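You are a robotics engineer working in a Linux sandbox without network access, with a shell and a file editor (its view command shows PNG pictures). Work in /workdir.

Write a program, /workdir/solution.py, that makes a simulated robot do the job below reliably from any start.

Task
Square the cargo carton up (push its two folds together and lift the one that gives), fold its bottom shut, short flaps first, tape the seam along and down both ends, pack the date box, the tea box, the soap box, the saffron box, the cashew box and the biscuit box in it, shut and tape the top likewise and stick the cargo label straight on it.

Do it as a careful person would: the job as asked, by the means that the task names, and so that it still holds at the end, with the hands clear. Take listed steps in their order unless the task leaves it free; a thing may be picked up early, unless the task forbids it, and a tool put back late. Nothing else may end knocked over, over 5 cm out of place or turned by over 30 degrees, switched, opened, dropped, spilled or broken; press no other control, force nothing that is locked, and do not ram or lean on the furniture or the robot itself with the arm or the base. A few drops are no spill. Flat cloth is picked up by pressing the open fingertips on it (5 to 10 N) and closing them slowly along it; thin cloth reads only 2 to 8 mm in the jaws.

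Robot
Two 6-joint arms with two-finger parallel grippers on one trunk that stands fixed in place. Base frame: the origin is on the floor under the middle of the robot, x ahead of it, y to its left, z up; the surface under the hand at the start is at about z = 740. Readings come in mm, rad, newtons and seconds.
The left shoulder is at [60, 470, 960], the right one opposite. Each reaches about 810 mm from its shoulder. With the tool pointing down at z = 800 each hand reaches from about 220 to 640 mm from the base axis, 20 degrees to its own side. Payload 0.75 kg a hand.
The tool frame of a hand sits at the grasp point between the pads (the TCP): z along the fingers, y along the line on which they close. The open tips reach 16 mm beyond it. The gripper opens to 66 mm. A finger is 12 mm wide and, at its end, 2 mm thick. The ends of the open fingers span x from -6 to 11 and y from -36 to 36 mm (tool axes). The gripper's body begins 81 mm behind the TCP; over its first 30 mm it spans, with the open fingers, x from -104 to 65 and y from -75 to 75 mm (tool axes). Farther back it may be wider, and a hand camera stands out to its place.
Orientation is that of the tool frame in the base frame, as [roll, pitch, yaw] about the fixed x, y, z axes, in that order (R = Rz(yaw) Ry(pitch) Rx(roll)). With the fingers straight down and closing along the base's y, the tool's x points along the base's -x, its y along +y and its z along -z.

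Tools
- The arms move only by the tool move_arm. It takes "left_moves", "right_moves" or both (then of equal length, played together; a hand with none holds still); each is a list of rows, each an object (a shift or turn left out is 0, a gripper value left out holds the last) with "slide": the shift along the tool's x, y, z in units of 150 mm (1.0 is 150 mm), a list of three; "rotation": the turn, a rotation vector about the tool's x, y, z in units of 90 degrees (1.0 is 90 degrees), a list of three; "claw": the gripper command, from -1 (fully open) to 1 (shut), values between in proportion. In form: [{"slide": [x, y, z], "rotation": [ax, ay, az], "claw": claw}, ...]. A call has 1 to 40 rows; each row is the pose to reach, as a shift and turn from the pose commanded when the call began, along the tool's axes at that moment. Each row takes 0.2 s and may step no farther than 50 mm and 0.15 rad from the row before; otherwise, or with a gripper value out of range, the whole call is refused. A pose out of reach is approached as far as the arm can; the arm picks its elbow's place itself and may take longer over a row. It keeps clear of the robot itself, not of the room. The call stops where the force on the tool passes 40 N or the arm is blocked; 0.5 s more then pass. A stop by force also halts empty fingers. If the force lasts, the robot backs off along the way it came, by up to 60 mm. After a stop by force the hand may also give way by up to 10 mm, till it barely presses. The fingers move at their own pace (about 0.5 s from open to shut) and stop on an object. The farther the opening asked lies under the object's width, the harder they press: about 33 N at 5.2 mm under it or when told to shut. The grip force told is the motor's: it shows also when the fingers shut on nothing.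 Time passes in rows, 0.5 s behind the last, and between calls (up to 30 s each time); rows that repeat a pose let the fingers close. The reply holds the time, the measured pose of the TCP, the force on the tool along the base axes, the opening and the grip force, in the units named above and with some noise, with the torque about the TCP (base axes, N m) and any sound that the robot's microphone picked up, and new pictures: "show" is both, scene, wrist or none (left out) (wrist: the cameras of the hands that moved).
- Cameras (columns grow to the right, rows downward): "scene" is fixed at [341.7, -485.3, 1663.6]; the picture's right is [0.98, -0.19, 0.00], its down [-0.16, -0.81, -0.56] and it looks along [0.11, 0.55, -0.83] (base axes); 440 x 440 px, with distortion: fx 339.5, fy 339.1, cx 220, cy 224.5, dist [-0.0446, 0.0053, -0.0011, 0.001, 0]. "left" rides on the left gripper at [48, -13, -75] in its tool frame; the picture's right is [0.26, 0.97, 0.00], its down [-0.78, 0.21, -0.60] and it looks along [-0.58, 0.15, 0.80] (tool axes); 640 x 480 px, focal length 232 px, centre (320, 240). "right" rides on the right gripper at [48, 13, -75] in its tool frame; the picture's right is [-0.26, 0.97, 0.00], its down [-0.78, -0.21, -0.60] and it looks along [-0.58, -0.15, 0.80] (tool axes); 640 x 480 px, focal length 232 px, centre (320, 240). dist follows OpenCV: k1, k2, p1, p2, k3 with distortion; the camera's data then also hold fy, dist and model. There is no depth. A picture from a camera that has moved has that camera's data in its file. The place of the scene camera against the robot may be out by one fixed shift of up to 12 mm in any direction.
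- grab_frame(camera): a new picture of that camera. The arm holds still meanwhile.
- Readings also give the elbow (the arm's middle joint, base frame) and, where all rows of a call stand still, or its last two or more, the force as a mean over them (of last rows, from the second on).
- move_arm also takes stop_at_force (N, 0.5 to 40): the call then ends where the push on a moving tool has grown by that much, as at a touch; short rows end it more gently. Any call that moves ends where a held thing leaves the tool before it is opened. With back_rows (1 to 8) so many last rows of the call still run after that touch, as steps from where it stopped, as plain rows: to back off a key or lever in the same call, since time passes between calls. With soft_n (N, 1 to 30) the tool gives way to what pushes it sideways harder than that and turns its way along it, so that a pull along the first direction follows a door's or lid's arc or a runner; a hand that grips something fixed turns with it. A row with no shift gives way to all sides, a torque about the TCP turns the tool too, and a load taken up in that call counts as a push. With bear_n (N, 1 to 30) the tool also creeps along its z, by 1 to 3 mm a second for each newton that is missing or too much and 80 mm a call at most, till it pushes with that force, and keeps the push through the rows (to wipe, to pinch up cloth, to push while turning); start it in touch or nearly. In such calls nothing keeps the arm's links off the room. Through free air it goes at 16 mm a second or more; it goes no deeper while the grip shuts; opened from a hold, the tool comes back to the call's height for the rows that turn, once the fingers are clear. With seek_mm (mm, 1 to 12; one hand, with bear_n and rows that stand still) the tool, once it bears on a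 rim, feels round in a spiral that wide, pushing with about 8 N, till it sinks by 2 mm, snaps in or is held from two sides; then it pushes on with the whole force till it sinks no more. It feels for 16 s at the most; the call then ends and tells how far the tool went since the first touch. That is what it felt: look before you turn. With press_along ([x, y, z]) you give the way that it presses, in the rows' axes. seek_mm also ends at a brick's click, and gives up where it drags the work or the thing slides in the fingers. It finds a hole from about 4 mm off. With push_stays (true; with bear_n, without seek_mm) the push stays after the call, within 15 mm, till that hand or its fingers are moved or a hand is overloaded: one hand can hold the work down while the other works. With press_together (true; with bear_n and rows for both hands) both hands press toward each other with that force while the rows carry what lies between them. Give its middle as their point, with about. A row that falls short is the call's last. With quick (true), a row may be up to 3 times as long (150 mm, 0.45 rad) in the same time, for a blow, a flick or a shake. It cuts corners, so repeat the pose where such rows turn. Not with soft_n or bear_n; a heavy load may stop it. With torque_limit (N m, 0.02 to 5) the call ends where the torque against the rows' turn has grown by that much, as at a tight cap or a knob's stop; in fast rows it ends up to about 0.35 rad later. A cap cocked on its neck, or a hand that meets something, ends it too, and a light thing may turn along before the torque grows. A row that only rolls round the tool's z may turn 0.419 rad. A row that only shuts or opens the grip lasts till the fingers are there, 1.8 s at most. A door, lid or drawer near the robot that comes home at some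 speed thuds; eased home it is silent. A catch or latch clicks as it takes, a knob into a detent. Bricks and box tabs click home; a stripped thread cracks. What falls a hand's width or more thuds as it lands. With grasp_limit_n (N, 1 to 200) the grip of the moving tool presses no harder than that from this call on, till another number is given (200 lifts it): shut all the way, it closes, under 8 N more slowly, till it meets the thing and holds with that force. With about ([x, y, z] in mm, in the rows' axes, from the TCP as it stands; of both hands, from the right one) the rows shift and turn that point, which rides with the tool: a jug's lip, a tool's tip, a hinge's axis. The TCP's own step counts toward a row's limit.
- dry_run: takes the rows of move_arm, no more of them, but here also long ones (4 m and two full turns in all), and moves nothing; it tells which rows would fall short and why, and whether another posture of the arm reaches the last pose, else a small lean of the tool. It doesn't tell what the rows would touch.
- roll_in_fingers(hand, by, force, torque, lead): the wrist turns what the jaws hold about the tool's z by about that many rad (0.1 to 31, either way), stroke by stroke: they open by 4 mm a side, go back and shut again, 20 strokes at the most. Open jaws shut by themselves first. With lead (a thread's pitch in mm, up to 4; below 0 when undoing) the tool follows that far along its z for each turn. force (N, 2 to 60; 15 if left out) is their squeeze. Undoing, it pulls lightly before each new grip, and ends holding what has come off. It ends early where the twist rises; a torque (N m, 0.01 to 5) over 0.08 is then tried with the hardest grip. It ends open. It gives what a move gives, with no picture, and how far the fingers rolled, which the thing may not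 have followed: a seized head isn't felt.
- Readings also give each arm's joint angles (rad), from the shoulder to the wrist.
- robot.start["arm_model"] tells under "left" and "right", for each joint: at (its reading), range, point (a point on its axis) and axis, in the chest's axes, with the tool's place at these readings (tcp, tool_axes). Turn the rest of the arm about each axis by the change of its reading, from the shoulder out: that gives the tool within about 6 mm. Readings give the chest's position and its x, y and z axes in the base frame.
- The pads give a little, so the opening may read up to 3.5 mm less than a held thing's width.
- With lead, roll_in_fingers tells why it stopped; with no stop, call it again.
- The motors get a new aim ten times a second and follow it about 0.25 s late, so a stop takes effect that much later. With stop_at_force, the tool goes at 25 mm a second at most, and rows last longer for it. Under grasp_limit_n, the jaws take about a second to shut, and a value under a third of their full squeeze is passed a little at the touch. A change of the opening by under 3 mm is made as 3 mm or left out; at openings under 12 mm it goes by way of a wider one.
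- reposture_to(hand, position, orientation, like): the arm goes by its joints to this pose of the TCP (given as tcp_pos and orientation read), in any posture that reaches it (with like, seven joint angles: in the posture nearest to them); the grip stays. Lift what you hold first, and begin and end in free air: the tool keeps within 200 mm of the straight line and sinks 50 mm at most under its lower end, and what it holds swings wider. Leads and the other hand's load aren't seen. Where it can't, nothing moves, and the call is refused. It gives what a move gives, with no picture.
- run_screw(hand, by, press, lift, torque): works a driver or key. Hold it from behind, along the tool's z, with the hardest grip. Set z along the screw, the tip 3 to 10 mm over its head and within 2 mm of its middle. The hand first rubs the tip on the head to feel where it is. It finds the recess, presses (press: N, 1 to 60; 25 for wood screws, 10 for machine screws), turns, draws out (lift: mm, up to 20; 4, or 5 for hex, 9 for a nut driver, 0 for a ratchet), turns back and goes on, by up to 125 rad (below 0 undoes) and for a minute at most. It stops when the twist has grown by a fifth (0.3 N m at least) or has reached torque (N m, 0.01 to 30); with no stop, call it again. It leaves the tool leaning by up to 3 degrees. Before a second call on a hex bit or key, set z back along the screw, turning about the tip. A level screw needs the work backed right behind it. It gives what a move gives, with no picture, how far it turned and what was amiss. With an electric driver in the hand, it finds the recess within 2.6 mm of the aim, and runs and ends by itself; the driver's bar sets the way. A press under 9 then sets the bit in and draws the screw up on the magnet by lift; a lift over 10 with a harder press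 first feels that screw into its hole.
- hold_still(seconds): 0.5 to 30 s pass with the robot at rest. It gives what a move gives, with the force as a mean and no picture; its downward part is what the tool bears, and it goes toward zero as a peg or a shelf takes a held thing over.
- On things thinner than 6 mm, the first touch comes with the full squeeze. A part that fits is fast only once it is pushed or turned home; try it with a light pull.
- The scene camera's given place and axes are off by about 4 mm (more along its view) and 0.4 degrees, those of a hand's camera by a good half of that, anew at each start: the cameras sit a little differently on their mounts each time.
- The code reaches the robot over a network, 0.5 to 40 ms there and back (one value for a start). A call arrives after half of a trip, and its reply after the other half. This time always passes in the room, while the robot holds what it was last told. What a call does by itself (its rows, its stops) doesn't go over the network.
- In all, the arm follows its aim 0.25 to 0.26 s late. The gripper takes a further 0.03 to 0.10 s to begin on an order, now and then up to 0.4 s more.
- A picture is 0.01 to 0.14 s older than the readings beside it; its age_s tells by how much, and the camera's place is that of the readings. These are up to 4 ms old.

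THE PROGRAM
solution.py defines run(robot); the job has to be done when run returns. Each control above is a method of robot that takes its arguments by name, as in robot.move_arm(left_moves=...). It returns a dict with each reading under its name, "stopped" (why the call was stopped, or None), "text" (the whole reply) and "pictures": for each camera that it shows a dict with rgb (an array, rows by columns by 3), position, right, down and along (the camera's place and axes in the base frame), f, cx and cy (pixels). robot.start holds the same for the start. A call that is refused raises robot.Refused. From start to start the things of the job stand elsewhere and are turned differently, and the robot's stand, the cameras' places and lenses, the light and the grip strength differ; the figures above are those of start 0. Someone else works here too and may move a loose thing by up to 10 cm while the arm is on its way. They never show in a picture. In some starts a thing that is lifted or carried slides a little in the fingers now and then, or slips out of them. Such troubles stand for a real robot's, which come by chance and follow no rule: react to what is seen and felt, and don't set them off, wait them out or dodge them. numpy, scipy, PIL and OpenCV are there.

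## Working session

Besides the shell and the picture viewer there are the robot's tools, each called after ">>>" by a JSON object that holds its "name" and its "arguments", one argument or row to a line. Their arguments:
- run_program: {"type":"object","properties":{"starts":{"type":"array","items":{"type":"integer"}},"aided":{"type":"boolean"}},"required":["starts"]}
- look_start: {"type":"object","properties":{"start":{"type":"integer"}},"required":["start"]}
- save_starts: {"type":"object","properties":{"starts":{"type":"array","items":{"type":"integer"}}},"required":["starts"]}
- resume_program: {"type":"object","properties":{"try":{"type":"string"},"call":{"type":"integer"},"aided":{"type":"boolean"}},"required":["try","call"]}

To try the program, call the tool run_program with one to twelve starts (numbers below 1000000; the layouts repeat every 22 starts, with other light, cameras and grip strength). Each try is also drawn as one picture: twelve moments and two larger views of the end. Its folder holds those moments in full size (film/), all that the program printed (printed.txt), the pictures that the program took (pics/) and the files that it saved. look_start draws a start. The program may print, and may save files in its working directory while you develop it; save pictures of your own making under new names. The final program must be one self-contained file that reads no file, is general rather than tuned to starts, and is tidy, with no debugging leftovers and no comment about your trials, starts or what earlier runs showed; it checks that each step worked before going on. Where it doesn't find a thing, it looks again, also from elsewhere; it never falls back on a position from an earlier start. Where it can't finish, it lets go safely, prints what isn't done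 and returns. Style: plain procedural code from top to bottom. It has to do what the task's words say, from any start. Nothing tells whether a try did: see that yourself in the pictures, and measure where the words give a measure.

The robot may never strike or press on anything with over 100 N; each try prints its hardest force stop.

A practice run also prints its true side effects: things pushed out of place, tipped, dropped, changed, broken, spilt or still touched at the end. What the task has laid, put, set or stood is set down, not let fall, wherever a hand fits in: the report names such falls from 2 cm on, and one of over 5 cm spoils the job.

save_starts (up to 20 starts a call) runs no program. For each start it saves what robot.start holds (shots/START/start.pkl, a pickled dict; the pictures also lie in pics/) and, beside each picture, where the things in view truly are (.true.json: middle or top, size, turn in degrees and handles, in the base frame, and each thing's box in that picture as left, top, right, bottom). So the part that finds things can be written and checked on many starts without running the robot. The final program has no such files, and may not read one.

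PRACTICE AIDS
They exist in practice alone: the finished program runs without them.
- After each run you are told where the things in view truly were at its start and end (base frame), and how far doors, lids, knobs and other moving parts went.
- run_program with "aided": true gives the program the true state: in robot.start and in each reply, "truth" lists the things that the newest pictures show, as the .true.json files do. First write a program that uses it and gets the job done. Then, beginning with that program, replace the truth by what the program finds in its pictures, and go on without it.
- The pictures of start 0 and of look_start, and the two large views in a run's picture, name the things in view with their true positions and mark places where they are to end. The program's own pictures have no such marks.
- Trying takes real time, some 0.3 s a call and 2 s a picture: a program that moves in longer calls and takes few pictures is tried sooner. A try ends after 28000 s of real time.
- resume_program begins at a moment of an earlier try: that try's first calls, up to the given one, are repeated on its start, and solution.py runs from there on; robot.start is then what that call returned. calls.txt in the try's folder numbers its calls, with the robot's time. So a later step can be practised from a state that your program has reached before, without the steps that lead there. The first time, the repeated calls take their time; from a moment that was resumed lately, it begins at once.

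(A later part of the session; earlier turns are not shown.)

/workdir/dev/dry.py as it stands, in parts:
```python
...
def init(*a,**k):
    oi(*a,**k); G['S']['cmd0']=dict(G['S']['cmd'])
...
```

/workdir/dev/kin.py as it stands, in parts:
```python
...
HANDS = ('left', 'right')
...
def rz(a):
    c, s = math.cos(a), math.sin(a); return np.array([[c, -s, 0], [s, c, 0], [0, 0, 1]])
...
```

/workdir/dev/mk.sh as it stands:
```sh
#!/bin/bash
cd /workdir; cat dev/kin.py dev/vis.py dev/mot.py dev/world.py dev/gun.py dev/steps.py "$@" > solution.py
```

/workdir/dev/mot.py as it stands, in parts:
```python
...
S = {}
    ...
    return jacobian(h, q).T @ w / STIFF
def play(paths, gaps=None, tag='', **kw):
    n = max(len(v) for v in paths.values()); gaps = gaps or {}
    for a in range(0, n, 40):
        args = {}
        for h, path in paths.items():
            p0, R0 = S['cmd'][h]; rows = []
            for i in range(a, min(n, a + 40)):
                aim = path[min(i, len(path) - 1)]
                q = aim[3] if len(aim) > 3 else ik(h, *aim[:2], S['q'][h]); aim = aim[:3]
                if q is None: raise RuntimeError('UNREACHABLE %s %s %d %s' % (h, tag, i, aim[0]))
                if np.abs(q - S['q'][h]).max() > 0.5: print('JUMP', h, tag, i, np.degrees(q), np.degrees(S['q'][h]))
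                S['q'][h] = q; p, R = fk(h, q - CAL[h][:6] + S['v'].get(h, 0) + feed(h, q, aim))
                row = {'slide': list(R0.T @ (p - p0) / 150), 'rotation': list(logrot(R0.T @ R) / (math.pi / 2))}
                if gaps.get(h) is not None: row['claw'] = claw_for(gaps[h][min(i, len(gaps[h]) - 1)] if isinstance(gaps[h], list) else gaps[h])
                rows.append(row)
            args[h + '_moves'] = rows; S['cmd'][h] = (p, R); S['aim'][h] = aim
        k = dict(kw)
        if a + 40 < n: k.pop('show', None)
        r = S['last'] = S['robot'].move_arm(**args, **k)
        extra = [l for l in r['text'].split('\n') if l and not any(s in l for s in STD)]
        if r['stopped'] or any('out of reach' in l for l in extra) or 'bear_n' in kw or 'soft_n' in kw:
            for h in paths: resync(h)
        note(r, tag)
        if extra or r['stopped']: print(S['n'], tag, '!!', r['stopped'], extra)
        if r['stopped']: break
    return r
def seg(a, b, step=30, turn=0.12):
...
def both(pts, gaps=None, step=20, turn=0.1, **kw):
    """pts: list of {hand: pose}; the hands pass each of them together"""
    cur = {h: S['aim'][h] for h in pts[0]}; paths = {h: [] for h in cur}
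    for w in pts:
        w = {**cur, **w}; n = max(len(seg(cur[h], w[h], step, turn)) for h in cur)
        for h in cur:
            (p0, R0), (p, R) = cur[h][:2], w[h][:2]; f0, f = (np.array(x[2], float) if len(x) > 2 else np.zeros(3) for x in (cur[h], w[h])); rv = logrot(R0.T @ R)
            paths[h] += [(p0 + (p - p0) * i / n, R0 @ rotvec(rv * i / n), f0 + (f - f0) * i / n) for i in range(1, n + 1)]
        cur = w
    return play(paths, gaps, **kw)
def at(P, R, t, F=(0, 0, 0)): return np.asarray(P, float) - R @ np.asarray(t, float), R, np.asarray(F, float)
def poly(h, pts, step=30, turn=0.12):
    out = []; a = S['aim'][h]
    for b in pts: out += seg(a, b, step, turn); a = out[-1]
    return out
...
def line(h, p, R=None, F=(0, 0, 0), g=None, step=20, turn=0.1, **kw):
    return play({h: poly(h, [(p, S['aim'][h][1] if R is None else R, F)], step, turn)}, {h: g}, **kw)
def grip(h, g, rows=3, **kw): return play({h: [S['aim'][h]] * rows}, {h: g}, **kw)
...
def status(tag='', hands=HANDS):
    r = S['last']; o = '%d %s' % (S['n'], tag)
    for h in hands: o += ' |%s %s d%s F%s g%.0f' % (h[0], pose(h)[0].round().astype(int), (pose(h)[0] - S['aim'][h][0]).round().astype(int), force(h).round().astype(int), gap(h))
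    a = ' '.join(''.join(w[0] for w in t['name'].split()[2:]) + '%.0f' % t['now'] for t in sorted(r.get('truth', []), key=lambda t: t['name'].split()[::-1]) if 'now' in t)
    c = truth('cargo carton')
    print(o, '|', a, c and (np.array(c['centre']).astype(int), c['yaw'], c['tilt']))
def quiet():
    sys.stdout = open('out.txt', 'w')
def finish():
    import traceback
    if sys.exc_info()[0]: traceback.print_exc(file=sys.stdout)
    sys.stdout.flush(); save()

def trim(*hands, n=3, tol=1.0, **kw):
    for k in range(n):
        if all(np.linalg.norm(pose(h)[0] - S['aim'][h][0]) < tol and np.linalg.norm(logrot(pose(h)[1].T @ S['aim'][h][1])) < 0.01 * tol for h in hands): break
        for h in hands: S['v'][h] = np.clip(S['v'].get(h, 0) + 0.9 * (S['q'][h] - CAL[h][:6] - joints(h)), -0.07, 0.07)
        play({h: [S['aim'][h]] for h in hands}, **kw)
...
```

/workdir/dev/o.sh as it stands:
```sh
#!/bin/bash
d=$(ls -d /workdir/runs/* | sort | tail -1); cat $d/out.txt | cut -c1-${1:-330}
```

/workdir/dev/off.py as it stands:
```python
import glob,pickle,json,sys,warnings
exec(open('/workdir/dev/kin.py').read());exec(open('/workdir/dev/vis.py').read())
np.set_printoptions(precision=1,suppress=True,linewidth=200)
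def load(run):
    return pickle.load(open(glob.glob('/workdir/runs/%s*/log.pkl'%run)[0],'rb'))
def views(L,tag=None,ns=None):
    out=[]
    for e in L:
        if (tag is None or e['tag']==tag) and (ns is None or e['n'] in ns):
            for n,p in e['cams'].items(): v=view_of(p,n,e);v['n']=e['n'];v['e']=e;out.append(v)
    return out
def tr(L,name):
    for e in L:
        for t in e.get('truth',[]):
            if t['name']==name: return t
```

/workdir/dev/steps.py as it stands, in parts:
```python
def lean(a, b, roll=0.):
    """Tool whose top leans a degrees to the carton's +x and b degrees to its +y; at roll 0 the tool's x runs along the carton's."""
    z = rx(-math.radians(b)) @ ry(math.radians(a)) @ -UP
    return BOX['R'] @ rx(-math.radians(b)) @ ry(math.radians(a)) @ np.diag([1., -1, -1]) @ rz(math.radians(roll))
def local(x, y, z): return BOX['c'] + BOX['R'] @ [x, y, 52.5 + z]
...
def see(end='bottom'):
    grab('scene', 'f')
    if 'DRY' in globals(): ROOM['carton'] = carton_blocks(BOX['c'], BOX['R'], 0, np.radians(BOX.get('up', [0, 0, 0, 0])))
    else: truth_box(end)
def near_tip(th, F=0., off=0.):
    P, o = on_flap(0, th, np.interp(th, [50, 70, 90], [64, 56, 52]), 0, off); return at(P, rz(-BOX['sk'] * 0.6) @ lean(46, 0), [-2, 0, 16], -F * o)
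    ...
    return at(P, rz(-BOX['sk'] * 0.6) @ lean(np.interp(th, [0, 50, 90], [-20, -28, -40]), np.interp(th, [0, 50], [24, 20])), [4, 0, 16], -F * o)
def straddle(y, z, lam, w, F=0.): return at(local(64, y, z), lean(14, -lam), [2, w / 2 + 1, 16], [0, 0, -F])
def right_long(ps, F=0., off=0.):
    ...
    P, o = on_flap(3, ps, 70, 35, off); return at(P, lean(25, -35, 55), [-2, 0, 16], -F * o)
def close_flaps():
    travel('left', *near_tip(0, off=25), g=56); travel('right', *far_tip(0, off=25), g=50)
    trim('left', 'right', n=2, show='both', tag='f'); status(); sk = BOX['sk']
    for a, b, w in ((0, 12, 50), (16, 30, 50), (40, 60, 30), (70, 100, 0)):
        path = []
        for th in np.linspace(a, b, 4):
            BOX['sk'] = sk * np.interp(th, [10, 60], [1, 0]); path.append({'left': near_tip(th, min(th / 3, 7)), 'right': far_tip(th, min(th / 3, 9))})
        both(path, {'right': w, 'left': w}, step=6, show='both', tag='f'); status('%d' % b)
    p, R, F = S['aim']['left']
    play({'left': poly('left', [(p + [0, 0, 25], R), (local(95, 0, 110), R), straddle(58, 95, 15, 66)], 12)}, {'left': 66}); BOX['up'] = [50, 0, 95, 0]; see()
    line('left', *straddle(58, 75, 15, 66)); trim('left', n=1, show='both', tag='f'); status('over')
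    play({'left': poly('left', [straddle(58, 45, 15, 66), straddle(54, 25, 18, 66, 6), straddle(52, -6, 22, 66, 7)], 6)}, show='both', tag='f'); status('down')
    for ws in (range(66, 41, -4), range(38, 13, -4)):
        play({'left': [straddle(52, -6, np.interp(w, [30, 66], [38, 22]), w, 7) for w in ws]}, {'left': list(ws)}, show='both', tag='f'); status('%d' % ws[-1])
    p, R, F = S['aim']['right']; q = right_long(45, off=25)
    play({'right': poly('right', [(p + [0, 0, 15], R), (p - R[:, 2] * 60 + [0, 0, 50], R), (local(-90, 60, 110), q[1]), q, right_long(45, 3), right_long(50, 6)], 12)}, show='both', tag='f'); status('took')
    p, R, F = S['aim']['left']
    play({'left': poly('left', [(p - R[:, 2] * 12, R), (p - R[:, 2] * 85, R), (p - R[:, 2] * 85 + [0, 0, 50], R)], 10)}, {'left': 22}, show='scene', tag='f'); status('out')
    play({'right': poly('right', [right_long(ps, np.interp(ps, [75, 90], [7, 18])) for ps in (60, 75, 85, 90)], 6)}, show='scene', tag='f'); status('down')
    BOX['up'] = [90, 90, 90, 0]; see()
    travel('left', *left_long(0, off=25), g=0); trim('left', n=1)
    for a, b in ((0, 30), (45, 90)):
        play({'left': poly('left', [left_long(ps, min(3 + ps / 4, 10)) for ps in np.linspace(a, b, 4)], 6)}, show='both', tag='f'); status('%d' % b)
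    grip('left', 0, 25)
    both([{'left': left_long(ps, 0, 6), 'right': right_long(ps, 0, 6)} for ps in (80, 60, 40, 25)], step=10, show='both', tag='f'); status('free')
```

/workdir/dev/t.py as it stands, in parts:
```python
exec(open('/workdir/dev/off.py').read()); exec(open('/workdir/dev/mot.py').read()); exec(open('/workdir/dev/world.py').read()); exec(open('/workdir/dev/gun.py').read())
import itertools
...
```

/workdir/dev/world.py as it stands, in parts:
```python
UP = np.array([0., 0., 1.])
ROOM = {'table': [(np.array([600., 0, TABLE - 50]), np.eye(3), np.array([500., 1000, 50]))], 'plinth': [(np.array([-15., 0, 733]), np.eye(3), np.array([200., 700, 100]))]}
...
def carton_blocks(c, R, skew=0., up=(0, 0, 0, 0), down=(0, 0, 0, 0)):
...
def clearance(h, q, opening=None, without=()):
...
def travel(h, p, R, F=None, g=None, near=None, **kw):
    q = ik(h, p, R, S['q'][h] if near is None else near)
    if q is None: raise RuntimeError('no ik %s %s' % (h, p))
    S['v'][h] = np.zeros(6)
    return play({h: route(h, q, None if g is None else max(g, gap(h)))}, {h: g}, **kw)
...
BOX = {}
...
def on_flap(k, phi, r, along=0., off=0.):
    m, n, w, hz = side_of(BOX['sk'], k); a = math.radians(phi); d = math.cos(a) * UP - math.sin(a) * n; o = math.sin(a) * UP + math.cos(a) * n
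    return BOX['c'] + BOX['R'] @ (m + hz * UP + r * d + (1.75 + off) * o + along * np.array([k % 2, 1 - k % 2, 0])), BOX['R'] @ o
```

```bash
cd /workdir
python3 - <<'E'
s=open('/workdir/dev/steps.py').read()
a=s.index('def near_tip'); b=s.index('def straddle')
s=s[:a]+'''def fold_gap(th): return float(np.interp(th, [45, 85], [36, 0]))
def near_tip(th, F=0., off=0.):
    P, o = on_flap(0, th, np.interp(th, [50, 90], [60, 54]), 0, off)
    return at(P, rz(-BOX['sk']) @ lean(np.interp(th, [0, 70], [30, 45]), -10, np.interp(th, [40, 95], [90, 10])), [2, -fold_gap(th) / 2, 16], -F * o)
def far_tip(th, F=0., off=0.):
    P, o = on_flap(2, th, np.interp(th, [50, 90], [60, 44]), np.interp(th, [40, 90], [0, -8]), off)
    return at(P, rz(-BOX['sk']) @ lean(np.interp(th, [0, 50, 90], [-20, -30, -40]), 20, np.interp(th, [35, 85], [-90, 0])), [2, -fold_gap(th) / 2, 16], -F * o)
'''+s[b:]
a=s.index("    travel('left', *near_tip"); b=s.index("    p, R, F = S['aim']['left']\n    play({'left': poly('left', [(p + [0, 0, 25]")
s=s[:a]+'''    travel('left', *near_tip(0, off=25), g=36); travel('right', *far_tip(0, off=25), g=36)
    trim('left', 'right', n=2, show='both', tag='f'); status(); sk = BOX['sk']
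    both([{'left': near_tip(0, 0, 3), 'right': far_tip(0, 0, 3)}], step=8)
    for ths in (range(0, 31, 4), range(32, 61, 4), range(64, 101, 4)):
        path = {h: [] for h in HANDS}
        for th in ths:
            BOX['sk'] = sk * np.interp(th, [10, 60], [1, 0]); path['left'].append(near_tip(th, min(th / 2, 8))); path['right'].append(far_tip(th, min(th / 2, 8)))
        play(path, {h: [fold_gap(th) for th in ths] for h in HANDS}, show='both', tag='f'); status('%d' % th)
'''+s[b:]
open('/workdir/dev/steps.py','w').write(s)
E
cat > dev/e28.py <<'E'
def run(robot):
    init(robot,('047',42)); quiet()
    try:
        BOX.update(c=np.array([388,-39.6,876.]),R=rz(math.radians(147)),sk=math.radians(9.2),up=[0,0,0,0]); ROOM['carton']=carton_blocks(BOX['c'],BOX['R'],BOX['sk'])
        close_flaps()
    finally: finish()
E
dev/mk.sh dev/e28.py; python3 dev/dry.py 18 -v | cut -c1-200 | grep -v '^[0-9]'
```

```text
  dry 43 l 16 [ 63   4 101   2  42 -61] q4 42 far 532 arms 262 body 67 carton
  dry 44 r 11 [ 32  33  57  23  76 -24] q4 65 far 558 arms 206 body 41 carton
  dry 45 l 3 [ 62   8  96   3  44 -63] q4 43 far 448 arms 162 body 51 carton
  dry 45 r 3 [ 34  32  60  23  74 -22] q4 74 far 556 arms 162 body 32 carton
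  dry 46 l 8 [ 61  11  95  -6  36 -54] q4 36 far 453 arms 88 body 26 carton
  dry 46 r 8 [ 37  33  61  29  76 -26] q4 74 far 552 arms 88 body 19 carton
  dry 47 l 8 [ 63  14 101 -26  27   0] q4 27 far 450 arms 73 body 5 carton
  dry 47 r 8 [35 41 55 35 82 11] q4 77 far 562 arms 73 body -5 carton
  dry 48 l 10 [ 65  18 106 -45  21  71] q4 21 far 425 arms 105 body -11 carton
  dry 48 r 10 [31 48 54 40 84 50] q4 82 far 566 arms 105 body -13 carton
  dry 49 l 20 [64 38 37 11 84 37] q4 22 far 590 arms 148 body -0 carton
  dry 51 l 1 [64 36 44 11 78 36] q4 78 far 581 arms 133 body 66 carton
  dry 52 l 14 [61 32 69 19 56 29] q4 56 far 578 arms 69 body 2 carton
  dry 53 l 7 [56 29 79 35 48 16] q4 48 far 531 arms 67 body 1 carton
  dry 54 l 7 [53 28 84 45 45  6] q4 45 far 499 arms 69 body -12 carton
  dry 55 r 38 [ 42   9 106  34  30 -45] q4 30 far 597 arms 66 body 9 carton
  dry 56 l 17 [48 15 80 41 61 13] q4 46 far 500 arms 68 body -21 carton
  dry 57 r 11 [ 42  17 108  40  26 -52] q4 26 far 412 arms 96 body -19 carton
  dry 59 l 11 [ 34  14  90  46  50 -62] q4 50 far 498 arms 103 body 59 carton
  dry 60 l 14 [ 45  17  90  44  45 -54] q4 45 far 469 arms 97 body -4 carton
  dry 61 l 16 [ 47  23  94  47  35 -58] q4 35 far 468 arms 59 body -25 carton
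  dry 62 l 25 [ 47  23  94  47  35 -58] q4 35 far 454 arms 59 body -25 carton
  dry 63 l 17 [ 41  16  89  43  46 -55] q4 35 far 470 arms 59 body -22 carton
  dry 63 r 17 [ 40   2 110  33  33 -45] q4 26 far 415 arms 59 body 28 carton
```

>>> {"name": "resume_program", "arguments": {
  "try": "047_start18",
  "call": 42,
  "aided": true
}}

```text
start 18: the program crashed; ended at 105 s after 10 calls; force stops 1, the hardest at 40 N; side effects: parcel right is still touched; parcel left bottom is still touched; picture: runs/051_start18/film.png
truly, at the start (base frame, mm): cargo carton middle [383.0, 102.0, 742.0], turned -86.0 degrees; date box middle [331.0, 334.0, 758.0], turned 96.0 degrees; cargo carton inside top [339.0, 99.0, 828.0], turned -86.0 degrees; tea box middle [611.0, 442.0, 760.0], turned 66.0 degrees; soap box middle [308.0, 450.0, 755.0], turned -153.0 degrees; saffron box middle [509.0, 342.0, 751.0], turned -74.0 degrees; cashew box middle [619.0, 307.0, 759.0], turned 99.0 degrees; biscuit box middle [452.0, 475.0, 757.0], turned -20.0 degrees; cargo label middle [292.0, -286.0, 815.0], turned -101.0 degrees; cargo carton back bottom flap middle [300.0, -74.0, 752.0], turned to 0.0 degrees (shut 90.0, open 0.0); cargo carton back wall middle [394.0, -68.0, 752.0], turned to 178.0 degrees (shut 90.0, open 0.0); cargo carton front bottom flap middle [289.0, 96.0, 742.0], turned to 0.0 degrees (shut 90.0, open 0.0); cargo carton left bottom flap middle [291.0, 131.0, 749.0], turned to 0.0 degrees (shut 90.0, open 0.0); cargo carton left wall middle [381.0, 137.0, 749.0], turned to 2.0 degrees (shut 90.0, open 0.0); cargo carton back top flap middle [488.0, -62.0, 752.0], turned to 0.0 degrees (shut 90.0, open 0.0); cargo carton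 front top flap middle [477.0, 108.0, 742.0], turned to 0.0 degrees (shut 90.0, open 0.0)
truly, at the end (base frame, mm): cargo carton middle [319.0, -118.0, 876.0], turned -15.0 degrees; date box middle [331.0, 334.0, 758.0], turned 96.0 degrees; cargo carton inside top [341.0, -34.0, 921.0], turned -15.0 degrees; tea box middle [611.0, 442.0, 760.0], turned 66.0 degrees; soap box middle [308.0, 450.0, 755.0], turned -153.0 degrees; saffron box middle [509.0, 342.0, 751.0], turned -74.0 degrees; cashew box middle [619.0, 307.0, 759.0], turned 99.0 degrees; biscuit box middle [452.0, 475.0, 757.0], turned -20.0 degrees; cargo label middle [290.0, -285.0, 815.0], turned -99.0 degrees; cargo carton right bottom flap middle [482.0, -75.0, 965.0], turned to 14.9 degrees (shut 90.0, open 0.0); cargo carton left bottom flap middle [283.0, -41.0, 948.0], turned to 54.2 degrees (shut 90.0, open 0.0); cargo carton right wall middle [491.0, -81.0, 876.0], turned to 65.9 degrees (shut 90.0, open 0.0); cargo carton back bottom flap middle [428.0, 22.0, 970.0], turned to -5.8 degrees (shut 90.0, open 0.0); cargo carton left wall middle [255.0, -19.0, 876.0], turned to 65.9 degrees (shut 90.0, open 0.0); cargo carton front bottom flap middle [314.0, -139.0, 965.0], turned to -29.3 degrees (shut 90.0, open 0.0); cargo carton right top flap middle [491.0, -82.0, 787.0], turned to -0.2 degrees (shut 90.0, open 0.0)
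truly, parts that move: cargo carton back bottom flap turns from 90 (shut) to 0 (open) degrees: 0 at the start, -18.8 to 0 on the way, -5.8 at the end; cargo carton back wall turns from 90 (shut) to 0 (open) degrees: 178 at the start, 99.2 to 178 on the way, 114.5 at the end; cargo carton front bottom flap turns from 90 (shut) to 0 (open) degrees: 0 at the start, -34.9 to 0 on the way, -29.3 at the end; cargo carton left bottom flap turns from 90 (shut) to 0 (open) degrees: 0 at the start, 0 to 55.8 on the way, 54.2 at the end; cargo carton left wall turns from 90 (shut) to 0 (open) degrees: 2 at the start, 2 to 80.8 on the way, 65.9 at the end; cargo carton back top flap turns from 90 (shut) to 0 (open) degrees: 0 at the start, 0 to 0 on the way, 0 at the end; cargo carton front top flap turns from 90 (shut) to 0 (open) degrees: 0 at the start, 0 to 0 on the way, 0 at the end; cargo carton right bottom flap turns from 90 (shut) to 0 (open) degrees: 0 at the start, 0 to 35 on the way, 14.9 at the end
Traceback (most recent call last):
  File "solution.py", line 536, in run
    close_flaps()
    ~~~~~~~~~~~^^
  File "solution.py", line 517, in close_flaps
    line('left', *straddle(58, 75, 15, 66)); trim('left', n=1, show='both', tag='f'); status('over')
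    ~~~~^^^^^^^^^^^^^^^^^^^^^^^^^^^^^^^^^^^
  File "solution.py", line 293, in line
    return play({h: poly(h, [(p, S['aim'][h][1] if R is None else R, F)], step, turn)}, {h: g}, **kw)
  File "solution.py", line 237, in play
    if q is None: raise RuntimeError('UNREACHABLE %s %s %d %s' % (h, tag, i, aim[0]))
                  ^^^^^^^^^^^^^^^^^^^^^^^^^^^^^^^^^^^^^^^^^^^^^^^^^^^^^^^^^^^^^^^^^^^
RuntimeError: UNREACHABLE left  7 [ 287.1 -116.1 1027.8]
```

```bash
cd /workdir; dev/o.sh 260; python3 dev/up.py - 5 scene 400,-40,930 460
```

```text
46  |l [ 273   41 1005] d[-1  0 -1] F[ 2 -3  1] g36 |r [ 500 -120 1004] d[2 0 1] F[1 1 1] g36 | bbf-0 fbf0 lbf0 rbf1 bw100 lw80 rw80 (array([326, -97, 876]), -32.0, 90)
48 28 |l [ 303    8 1006] d[-10  -1   6] F[-9  8  5] g37 |r [462 -88 997] d[ 4  0 -2] F[ 8 -2  3] g35 | bbf-8 fbf-14 lbf31 rbf21 rtf-0 bw118 lw62 rw62 (array([299, -97, 876]), -17.0, 90)
49 60 |l [321   3 986] d[-8 -4 14] F[-9  6 14] g22 |r [458 -79 978] d[ 2 -3  6] F[-2 -8 12] g23 | bbf-19 fbf-33 lbf51 rbf35 bw121 lw59 rw59 (array([306, -93, 876]), -16.0, 90)
50 100 |l [320  -6 976] d[ -4 -11  48] F[-7 10 29] g0 |r [ 490 -107  930] d[ 24 -22   3] F[ 5 -7 13] g0 | bbf-6 fbf-35 lbf56 rbf15 rtf-0 bw118 lw62 rw62 (array([ 312, -111,  876]), -16.0, 90)
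51  !! stopped in row 2 (left hand): the force on the tool passed its limit at 40 N (the readings are from after the stop); the commanded pose is now the measured one []
carton [373.2 -49.4 876. ] 165.0 24.2
Traceback (most recent call last):
  File "solution.py", line 536, in run
    close_flaps()
    ~~~~~~~~~~~^^
  File "solution.py", line 517, in close_flaps
    line('left', *straddle(58, 75, 15, 66)); trim('left', n=1, show='both', tag='f'); status('over')
    ~~~~^^^^^^^^^^^^^^^^^^^^^^^^^^^^^^^^^^^
  File "solution.py", line 293, in line
    return play({h: poly(h, [(p, S['aim'][h][1] if R is None else R, F)], step, turn)}, {h: g}, **kw)
  File "solution.py", line 237, in play
    if q is None: raise RuntimeError('UNREACHABLE %s %s %d %s' % (h, tag, i, aim[0]))
                  ^^^^^^^^^^^^^^^^^^^^^^^^^^^^^^^^^^^^^^^^^^^^^^^^^^^^^^^^^^^^^^^^^^^
RuntimeError: UNREACHABLE left  7 [ 287.1 -116.1 1027.8]
/workdir/runs/051_start18 6 (1500, 480)
```

View /workdir/v.png

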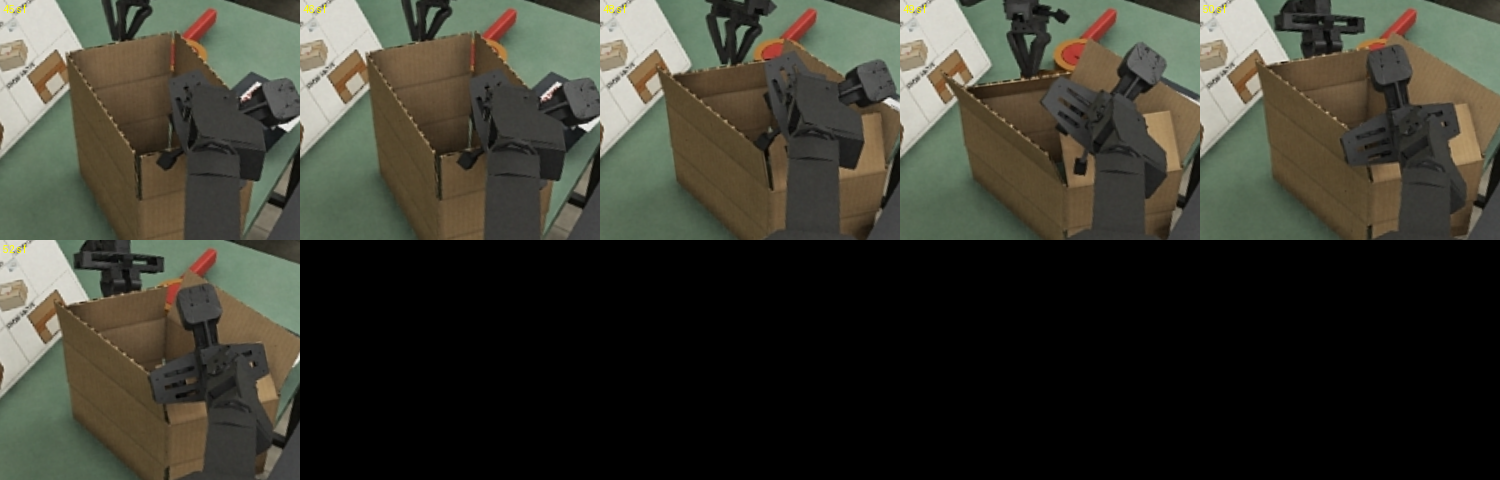

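```bash
cd /workdir; python3 - <<'E'
s=open('/workdir/dev/steps.py').read()
s=s.replace("""    travel('left', *near_tip(0, off=25), g=36); travel('right', *far_tip(0, off=25), g=36)
    trim('left', 'right', n=2, show='both', tag='f'); status(); sk = BOX['sk']
    both([{'left': near_tip(0, 0, 3), 'right': far_tip(0, 0, 3)}], step=8)
""","""    for h, (p, R, F) in (('left', near_tip(0, off=15)), ('right', far_tip(0, off=15))): travel(h, p + [0, 0, 42], R, g=36)
    trim('left', 'right', n=1)
    both([{'left': near_tip(0, 0, 15), 'right': far_tip(0, 0, 15)}], step=12)
    trim('left', 'right', n=1, show='both', tag='f'); status(); sk = BOX['sk']
    both([{'left': near_tip(0, 0, 3), 'right': far_tip(0, 0, 3)}], step=8)
""").replace("np.interp(th, [10, 60], [1, 0])","np.interp(th, [4, 28], [1, 0])").replace("for ths in (range(0, 31, 4), range(32","for ths in (range(0, 15, 2), range(16, 31, 3), range(32")
open('/workdir/dev/steps.py','w').write(s)
E
dev/mk.sh dev/e28.py; python3 dev/dry.py 18 -v | cut -c1-200 | grep -v '^[0-9]' | head -3
```

```text
  dry 43 l 15 [ 62   4  92   3  51 -63] q4 51 far 529 arms 267 body 89 carton
  dry 44 r 8 [ 33  33  49  22  83 -19] q4 65 far 573 arms 186 body 76 carton
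  dry 45 l 4 [ 62   6  98   2  43 -62] q4 43 far 455 arms 186 body 60 carton
```

>>> {"name": "resume_program", "arguments": {
  "try": "047_start18",
  "call": 42,
  "aided": true
}}

```text
start 18: the program ran to its end; ended at 154 s after 27 calls; force stops 0; side effects: parcel back is still touched; picture: runs/052_start18/film.png
truly, at the start (base frame, mm): cargo carton middle [383.0, 102.0, 742.0], turned -86.0 degrees; date box middle [331.0, 334.0, 758.0], turned 96.0 degrees; cargo carton inside top [339.0, 99.0, 828.0], turned -86.0 degrees; tea box middle [611.0, 442.0, 760.0], turned 66.0 degrees; soap box middle [308.0, 450.0, 755.0], turned -153.0 degrees; saffron box middle [509.0, 342.0, 751.0], turned -74.0 degrees; cashew box middle [619.0, 307.0, 759.0], turned 99.0 degrees; biscuit box middle [452.0, 475.0, 757.0], turned -20.0 degrees; cargo label middle [292.0, -286.0, 815.0], turned -101.0 degrees; cargo carton back bottom flap middle [300.0, -74.0, 752.0], turned to 0.0 degrees (shut 90.0, open 0.0); cargo carton back wall middle [394.0, -68.0, 752.0], turned to 178.0 degrees (shut 90.0, open 0.0); cargo carton front bottom flap middle [289.0, 96.0, 742.0], turned to 0.0 degrees (shut 90.0, open 0.0); cargo carton left bottom flap middle [291.0, 131.0, 749.0], turned to 0.0 degrees (shut 90.0, open 0.0); cargo carton left wall middle [381.0, 137.0, 749.0], turned to 2.0 degrees (shut 90.0, open 0.0); cargo carton back top flap middle [488.0, -62.0, 752.0], turned to 0.0 degrees (shut 90.0, open 0.0); cargo carton front top flap middle [477.0, 108.0, 742.0], turned to 0.0 degrees (shut 90.0, open 0.0)
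truly, at the end (base frame, mm): cargo carton middle [462.0, -82.0, 912.0], turned 14.0 degrees; date box middle [331.0, 334.0, 758.0], turned 96.0 degrees; cargo carton inside top [440.0, 10.0, 936.0], turned 14.0 degrees; tea box middle [611.0, 442.0, 760.0], turned 66.0 degrees; soap box middle [308.0, 450.0, 755.0], turned -153.0 degrees; saffron box middle [509.0, 342.0, 751.0], turned -74.0 degrees; cashew box middle [619.0, 307.0, 759.0], turned 99.0 degrees; biscuit box middle [452.0, 475.0, 757.0], turned -20.0 degrees; cargo label middle [290.0, -285.0, 815.0], turned -99.0 degrees; cargo carton back bottom flap middle [420.0, 103.0, 964.0], turned to 1.2 degrees (shut 90.0, open 0.0); cargo carton front bottom flap middle [456.0, -56.0, 1002.0], turned to 8.2 degrees (shut 90.0, open 0.0); cargo carton back wall middle [424.0, 83.0, 873.0], turned to 90.9 degrees (shut 90.0, open 0.0); cargo carton right bottom flap middle [519.0, 34.0, 953.0], turned to 68.2 degrees (shut 90.0, open 0.0); cargo carton left bottom flap middle [363.0, -7.0, 946.0], turned to 78.8 degrees (shut 90.0, open 0.0); cargo carton front top flap middle [467.0, -102.0, 820.0], turned to 1.0 degrees (shut 90.0, open 0.0); cargo carton back top flap middle [430.0, 61.0, 782.0], turned to 2.1 degrees (shut 90.0, open 0.0)
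truly, parts that move: cargo carton back bottom flap turns from 90 (shut) to 0 (open) degrees: 0 at the start, -3 to 2.4 on the way, 1.2 at the end; cargo carton back wall turns from 90 (shut) to 0 (open) degrees: 178 at the start, 90.9 to 178 on the way, 90.9 at the end; cargo carton front bottom flap turns from 90 (shut) to 0 (open) degrees: 0 at the start, -2.9 to 26 on the way, 8.2 at the end; cargo carton left bottom flap turns from 90 (shut) to 0 (open) degrees: 0 at the start, 0 to 118.5 on the way, 78.8 at the end; cargo carton left wall turns from 90 (shut) to 0 (open) degrees: 2 at the start, 2 to 88.5 on the way, 88.5 at the end; cargo carton back top flap turns from 90 (shut) to 0 (open) degrees: 0 at the start, 0 to 2.1 on the way, 2.1 at the end; cargo carton front top flap turns from 90 (shut) to 0 (open) degrees: 0 at the start, -1.2 to 4.2 on the way, 1 at the end; cargo carton right bottom flap turns from 90 (shut) to 0 (open) degrees: 0 at the start, 0 to 108.2 on the way, 68.2 at the end
```

```bash
cd /workdir; dev/o.sh 260; python3 dev/up.py - 5 scene 400,-40,930 460
```

```text
47  |l [ 281   34 1005] d[ 0 -1 -1] F[0 1 1] g36 |r [ 491 -112  998] d[ 1  1 -5] F[6 4 2] g36 | bbf-0 fbf0 lbf0 rbf0 bw99 lw81 rw81 (array([ 330, -104,  876]), -33.0, 90)
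49 14 |l [303  21 997] d[ 1  4 -8] F[-7  6  0] g37 |r [ 465  -99 1001] d[-3 -3 -1] F[ 0 -6 -2] g37 | bbf-0 fbf-0 lbf18 rbf14 bw98 lw82 rw82 (array([ 329, -105,  878]), -35.0, 90)
50 28 |l [316  16 991] d[ 3  5 -9] F[-5  4  2] g37 |r [453 -93 998] d[-4 -1  0] F[ 1 -6  0] g37 | bbf-1 fbf-1 lbf33 rbf31 bw96 lw84 rw84 (array([ 332, -104,  876]), -36.0, 90)
51 60 |l [335  11 969] d[ 6  4 -3] F[-2  2  8] g22 |r [449 -76 970] d[-7  1 -1] F[-2 -6  4] g22 | bbf-3 fbf-3 lbf66 rbf66 bw94 lw86 rw86 (array([ 334, -105,  876]), -36.0, 90)
52 100 |l [327  12 916] d[  3   7 -12] F[0 0 4] g0 |r [459 -80 925] d[-6  5 -2] F[-3  0  4] g0 | bbf-1 fbf-1 lbf118 rbf106 bw92 lw88 rw88 (array([ 338, -103,  876]), -36.0, 90)
carton [391.7 -34.9 876. ] -216.0 2.3
56 over |l [ 288  -67 1025] d[ 1  0 -3] F[ 3 -3  0] g66 |r [460 -81 924] d[-6  4 -3] F[-2  0  3] g0 | bbf-1 fbf-1 lbf62 rbf108 rtf-0 bw92 rw88 (array([ 338, -103,  876]), -36.0, 90)
57 down |l [291 -56 941] d[-2  3 -9] F[ 3 -7  2] g66 |r [460 -81 924] d[-6  4 -3] F[-2  1  4] g0 | bbf-1 fbf-1 lbf101 rbf108 bw92 lw88 rw88 (array([ 338, -103,  876]), -36.0, 90)
58 42 |l [296 -46 943] d[-6  1 -5] F[ 2 -6  4] g43 |r [460 -81 923] d[-5  4 -4] F[-1  1  4] g0 | bbf-1 fbf10 lbf98 rbf108 bw92 lw88 rw88 (array([345, -91, 876]), -39.0, 90)
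59 f !! stopped in row 7 (left hand): the held thing left the tool; the commanded pose is now the measured one []
59 14 |l [304 -37 943] d[0 0 0] F[0 0 2] g13 |r [460 -81 924] d[-6  4 -4] F[-3 -1  1] g0 | bbf-1 fbf26 lbf90 rbf107 bw92 lw88 rw88 (array([349, -85, 876]), -41.0, 90)
60 took |l [308 -36 944] d[3 2 1] F[1 1 0] g13 |r [386 -94 991] d[-9  2  9] F[-3 -4  3] g0 | bbf-1 fbf25 lbf90 rbf80 ltf-0 bw92 lw88 rw88 (array([356, -80, 876]), -37.0, 90)
61 out |l [ 314   15 1046] d[ -3  -1 -12] F[ 0  1 -2] g23 |r [384 -93 989] d[-11   4   7] F[ 0 -2  0] g0 | bbf-1 fbf12 lbf88 rbf69 ftf-1 bw92 lw88 rw88 (array([348, -49, 876]), -41.0, 90)
62 down |l [ 315   15 1048] d[ -3  -1 -10] F[-1  0 -2] g23 |r [388 -83 926] d[-17  -1 -13] F[0 0 1] g0 | bbf-1 fbf12 lbf88 rbf68 rtf-0 bw92 lw88 rw88 (array([371, -45, 876]), -36.0, 90)
carton [424.6  23.2 876. ] -216.0 2.2
66 30 |l [428  99 989] d[ -2   2 -10] F[4 7 4] g0 |r [388 -89 919] d[-17  -6 -20] F[-3 -7  2] g0 | bbf2 fbf10 lbf84 rbf68 btf1 ltf-0 bw92 lw88 (array([385, -55, 868]), -13.0, 69)
67 90 |l [436 100 936] d[28 32 -3] F[ 0 19 16] g0 |r [ 396 -101  914] d[ -9 -18 -25] F[ -3 -14   1] g0 | bbf2 fbf9 lbf81 rbf68 ftf4 bw91 rw89 (array([379, -80, 876]), -13.0, 90)
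69 f !! stopped in row 11 (right hand): the arm was blocked; the commanded pose is now the measured one []
69 free |l [437 116 933] d[0 0 0] F[ 0  1 -1] g0 |r [482 -81 972] d[0 0 0] F[0 1 1] g0 | bbf1 fbf8 lbf79 rbf68 btf2 ftf1 bw91 (array([461, -83, 917]), 14.0, 105)
/workdir/runs/052_start18 17 (1500, 960)
```

View /workdir/v.png

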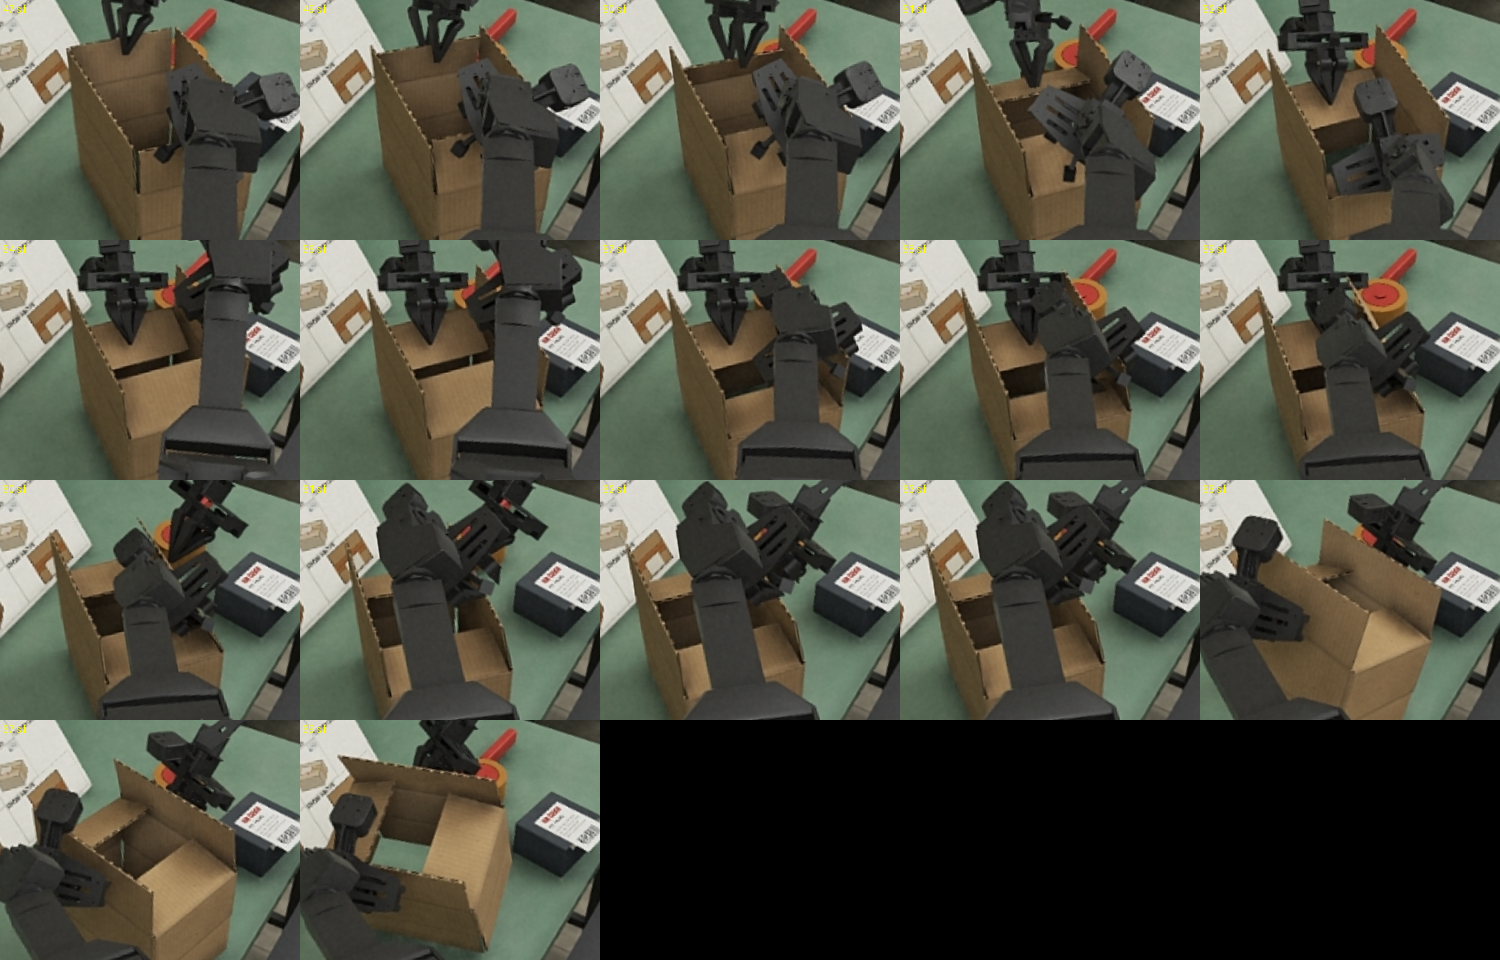

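```bash
cd /workdir
python3 - <<'E'
s=open('/workdir/dev/steps.py').read()
a=s.index('def straddle'); b=s.index('def close_flaps')
s=s[:a]+'''def straddle(x, y, z, lam, w, F=0.): return at(local(x, y, z), lean(42, lam), [2, -w / 2, 16], [0, 0, -F])
def right_long(ps, F=0., off=0., down=0.):
    P, o = on_flap(1, ps, np.interp(ps, [0, 30, 90], [68, 58, 64]), np.interp(ps, [30, 80], [15, -10]), off)
    return at(P, lean(-15, np.interp(ps, [0, 90], [20, 30])), [2, -fold_gap(ps) / 2, 16], -F * o - down * UP)
def left_long(ps, F=0., off=0.):
    P, o = on_flap(3, ps, 66, 55, off); return at(P, lean(25, -35, 55), [-2, 0, 16], -F * o)
'''+s[b:]
a=s.index("    p, R, F = S['aim']['left']\n    play({'left': poly('left', [(p + [0, 0, 25]")
s=s[:a]+'''def close_long():
    p, R, F = S['aim']['left']
    play({'left': poly('left', [(p + [0, 0, 25], R), (local(105, 0, 90), R), straddle(135, -60, 75, 0, 44)], 12)}, {'left': 44}); BOX['up'] = [50, 0, 95, 0]; see()
    line('left', *straddle(135, -64, 70, 0, 44)); trim('left', n=1, show='both', tag='f'); status('over')
    play({'left': poly('left', [straddle(92, -64, 40, 0, 44), straddle(86, -66, 15, 0, 44, 8), straddle(84, -68, -10, 0, 44, 10)], 6)}, show='both', tag='f'); status('down')
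    for lams in (range(0, 25, 4), range(28, 51, 4)):
        ws = [np.interp(l, [0, 20, 48], [36, 20, 10]) for l in lams]
        play({'left': [straddle(84, np.interp(l, [0, 20], [-71, -80]), np.interp(l, [20, 48], [-10, -7]), l, w, 11) for l, w in zip(lams, ws)]}, {'left': ws}, show='both', tag='f'); status('%d' % lams[-1])
    p, R, F = S['aim']['right']; q = right_long(0, off=15)
    play({'right': poly('right', [(p + [0, 0, 15], R), (p - R[:, 2] * 30 + [0, 0, 80], R), (q[0] + [0, 0, 40], q[1])], 15)}, {'right': 36}); BOX['up'] = [90, 0, 90, 45]; see()
    q = right_long(0, off=15); play({'right': poly('right', [(q[0] + [0, 0, 40], q[1]), q], 12)}); trim('right', n=1, show='both', tag='f'); status('at')
    line('right', *right_long(0, 0, 3))
    for pss in (range(0, 41, 3), range(42, 91, 4)):
        play({'right': [right_long(ps, np.interp(ps, [0, 14, 78, 90], [0, 9, 9, 20]), 0, np.interp(ps, [0, 14, 40, 70], [0, 6, 6, 0])) for ps in pss]}, {'right': [fold_gap(ps) for ps in pss]}, show='both', tag='f'); status('%d' % pss[-1])
    p, R, F = S['aim']['left']
    play({'left': poly('left', [(p + [0, 0, 8], R), (p - R[:, 2] * 50 + BOX['R'] @ [40, 0, 10], R)], 8)}, {'left': 30}); BOX['up'] = [90, 90, 90, 25]; see(); status('out')
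    travel('left', *left_long(20, off=25), g=0); trim('left', n=1)
    for a, b in ((20, 50), (60, 90)):
        play({'left': poly('left', [left_long(ps, min(ps / 5 - 3, 10)) for ps in np.linspace(a, b, 4)], 6)}, show='both', tag='f'); status('%d' % b)
    grip('left', 0, 25)
    both([{'left': left_long(ps, 0, 6), 'right': right_long(ps, 0, 6)} for ps in (80, 60, 40)] + [{'left': left_long(40, 0, 40), 'right': right_long(40, 0, 50)}], step=10, show='both', tag='f'); status('free')
'''
open('/workdir/dev/steps.py','w').write(s)
s=open('/workdir/dev/mot.py').read()
s=s.replace("""        if r['stopped']: break
    return r""","""        if r['stopped'] and 'left the tool' in r['stopped'] and go_on:
            i = a + int(r['stopped'].split('row ')[1].split()[0]) - 1
            return play({h: v[min(i, len(v) - 1):] for h, v in paths.items()}, {h: g[min(i, len(g) - 1):] if isinstance(g, list) else g for h, g in gaps.items()}, tag, go_on - 1, **kw)
        if r['stopped']: break
    return r""").replace("def play(paths, gaps=None, tag='', **kw):","def play(paths, gaps=None, tag='', go_on=4, **kw):").replace("return play(paths, gaps, **kw)","return play(paths, gaps, **kw)")
open('/workdir/dev/mot.py','w').write(s)
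E
cat > dev/e29.py <<'E'
def run(robot):
    init(robot,('052',52)); quiet()
    try:
        BOX.update(c=np.array([391.7,-34.9,876.]),R=rz(math.radians(144)),sk=0.,up=[95,0,95,0]); ROOM['carton']=carton_blocks(BOX['c'],BOX['R'],0,np.radians(BOX['up']))
        close_long()
    finally: finish()
E
dev/mk.sh dev/e29.py; python3 dev/dry.py 18 -v | cut -c1-200 | grep -v '^[0-9]'
```

```text
  dry 53 l 18 [ 58  -6 115 -22  33  44] q4 21 far 418 arms 132 body 12 carton
  dry 55 l 1 [ 58  -6 116 -22  32  44] q4 32 far 368 arms 220 body 88 carton
  dry 56 l 1 [ 58  -6 116 -23  32  44] q4 32 far 370 arms 220 body 90 carton
  dry 57 l 19 [ 54  10 115 -33  20  54] q4 20 far 390 arms 166 body -2 carton
  dry 58 l 7 [ 64  16 109 -53  41  63] q4 20 far 397 arms 148 body -4 carton
  dry 59 l 6 [ 71  25 103 -64  60  60] q4 45 far 422 arms 142 body 15 carton
  dry 60 r 20 [48  6 87 15 67 76] q4 67 far 597 arms 64 body 12 carton
  dry 62 r 5 [48  7 93 16 60 73] q4 60 far 479 arms 54 body 59 carton
  dry 63 r 1 [48  7 93 17 61 73] q4 61 far 458 arms 57 body 55 carton
  dry 64 r 1 [48 10 90 17 61 74] q4 61 far 468 arms 52 body 52 carton
  dry 65 r 14 [48 17 88 18 55 71] q4 55 far 476 arms 44 body 14 carton
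  dry 66 r 13 [45 21 97 26 42 58] q4 42 far 477 arms 40 body -22 carton
  dry 67 l 17 [ 80  14 110 -60  70  61] q4 61 far 426 arms 45 body 14 carton
  dry 69 l 15 [ 36  13  92  47  50 -64] q4 50 far 474 arms 102 body 46 carton
  dry 70 l 11 [ 44  16  95  47  43 -60] q4 43 far 459 arms 94 body 20 carton
  dry 71 l 8 [ 45  20  99  50  37 -65] q4 37 far 450 arms 77 body -12 carton
  dry 72 l 25 [ 45  20  99  50  37 -65] q4 37 far 438 arms 77 body -12 carton
  dry 73 l 21 [ 37  13  92  45  50 -61] q4 37 far 463 arms 68 body -12 carton
  dry 73 r 21 [47  7 92 19 58 71] q4 43 far 476 arms 68 body 30 carton
```

>>> {"name": "resume_program", "arguments": {
  "try": "052_start18",
  "call": 52,
  "aided": true
}}

```text
start 18: the program ran to its end; ended at 161 s after 23 calls; force stops 1, the hardest at 50 N; side effects: parcel front bottom is still touched; parcel back bottom is still touched; picture: runs/053_start18/film.png
truly, at the start (base frame, mm): cargo carton middle [383.0, 102.0, 742.0], turned -86.0 degrees; date box middle [331.0, 334.0, 758.0], turned 96.0 degrees; cargo carton inside top [339.0, 99.0, 828.0], turned -86.0 degrees; tea box middle [611.0, 442.0, 760.0], turned 66.0 degrees; soap box middle [308.0, 450.0, 755.0], turned -153.0 degrees; saffron box middle [509.0, 342.0, 751.0], turned -74.0 degrees; cashew box middle [619.0, 307.0, 759.0], turned 99.0 degrees; biscuit box middle [452.0, 475.0, 757.0], turned -20.0 degrees; cargo label middle [292.0, -286.0, 815.0], turned -101.0 degrees; cargo carton back bottom flap middle [300.0, -74.0, 752.0], turned to 0.0 degrees (shut 90.0, open 0.0); cargo carton back wall middle [394.0, -68.0, 752.0], turned to 178.0 degrees (shut 90.0, open 0.0); cargo carton front bottom flap middle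 [289.0, 96.0, 742.0], turned to 0.0 degrees (shut 90.0, open 0.0); cargo carton left bottom flap middle [291.0, 131.0, 749.0], turned to 0.0 degrees (shut 90.0, open 0.0); cargo carton left wall middle [381.0, 137.0, 749.0], turned to 2.0 degrees (shut 90.0, open 0.0); cargo carton back top flap middle [488.0, -62.0, 752.0], turned to 0.0 degrees (shut 90.0, open 0.0); cargo carton front top flap middle [477.0, 108.0, 742.0], turned to 0.0 degrees (shut 90.0, open 0.0)
truly, at the end (base frame, mm): cargo carton middle [343.0, -134.0, 892.0], turned -35.0 degrees; date box middle [331.0, 334.0, 758.0], turned 96.0 degrees; cargo carton inside top [393.0, -62.0, 936.0], turned -35.0 degrees; tea box middle [611.0, 442.0, 760.0], turned 66.0 degrees; soap box middle [308.0, 450.0, 755.0], turned -153.0 degrees; saffron box middle [509.0, 342.0, 751.0], turned -74.0 degrees; cashew box middle [619.0, 307.0, 759.0], turned 99.0 degrees; biscuit box middle [452.0, 475.0, 757.0], turned -20.0 degrees; cargo label middle [290.0, -285.0, 815.0], turned -99.0 degrees; cargo carton front bottom flap middle [335.0, -143.0, 984.0], turned to -17.3 degrees (shut 90.0, open 0.0); cargo carton left bottom flap middle [325.0, -12.0, 954.0], turned to 66.9 degrees (shut 90.0, open 0.0); cargo carton back bottom flap middle [440.0, 14.0, 983.0], turned to -2.3 degrees (shut 90.0, open 0.0); cargo carton left wall middle [291.0, 9.0, 890.0], turned to 91.6 degrees (shut 90.0, open 0.0); cargo carton back wall middle [439.0, 11.0, 890.0], turned to 88.4 degrees (shut 90.0, open 0.0); cargo carton right bottom flap middle [458.0, -109.0, 956.0], turned to 65.2 degrees (shut 90.0, open 0.0); cargo carton left top flap middle [292.0, 7.0, 800.0], turned to 0.5 degrees (shut 90.0, open 0.0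)
truly, parts that move: cargo carton back bottom flap turns from 90 (shut) to 0 (open) degrees: 0 at the start, -3 to 69.2 on the way, -2.3 at the end; cargo carton back wall turns from 90 (shut) to 0 (open) degrees: 178 at the start, 88.4 to 178 on the way, 88.4 at the end; cargo carton front bottom flap turns from 90 (shut) to 0 (open) degrees: 0 at the start, -17.3 to 29.6 on the way, -17.3 at the end; cargo carton left bottom flap turns from 90 (shut) to 0 (open) degrees: 0 at the start, 0 to 118.5 on the way, 66.9 at the end; cargo carton left wall turns from 90 (shut) to 0 (open) degrees: 2 at the start, 2 to 91.6 on the way, 91.6 at the end; cargo carton back top flap turns from 90 (shut) to 0 (open) degrees: 0 at the start, 0 to 0.7 on the way, 0.7 at the end; cargo carton front top flap turns from 90 (shut) to 0 (open) degrees: 0 at the start, -4 to 9.6 on the way, 9.6 at the end; cargo carton right bottom flap turns from 90 (shut) to 0 (open) degrees: 0 at the start, 0 to 108.6 on the way, 65.2 at the end
```

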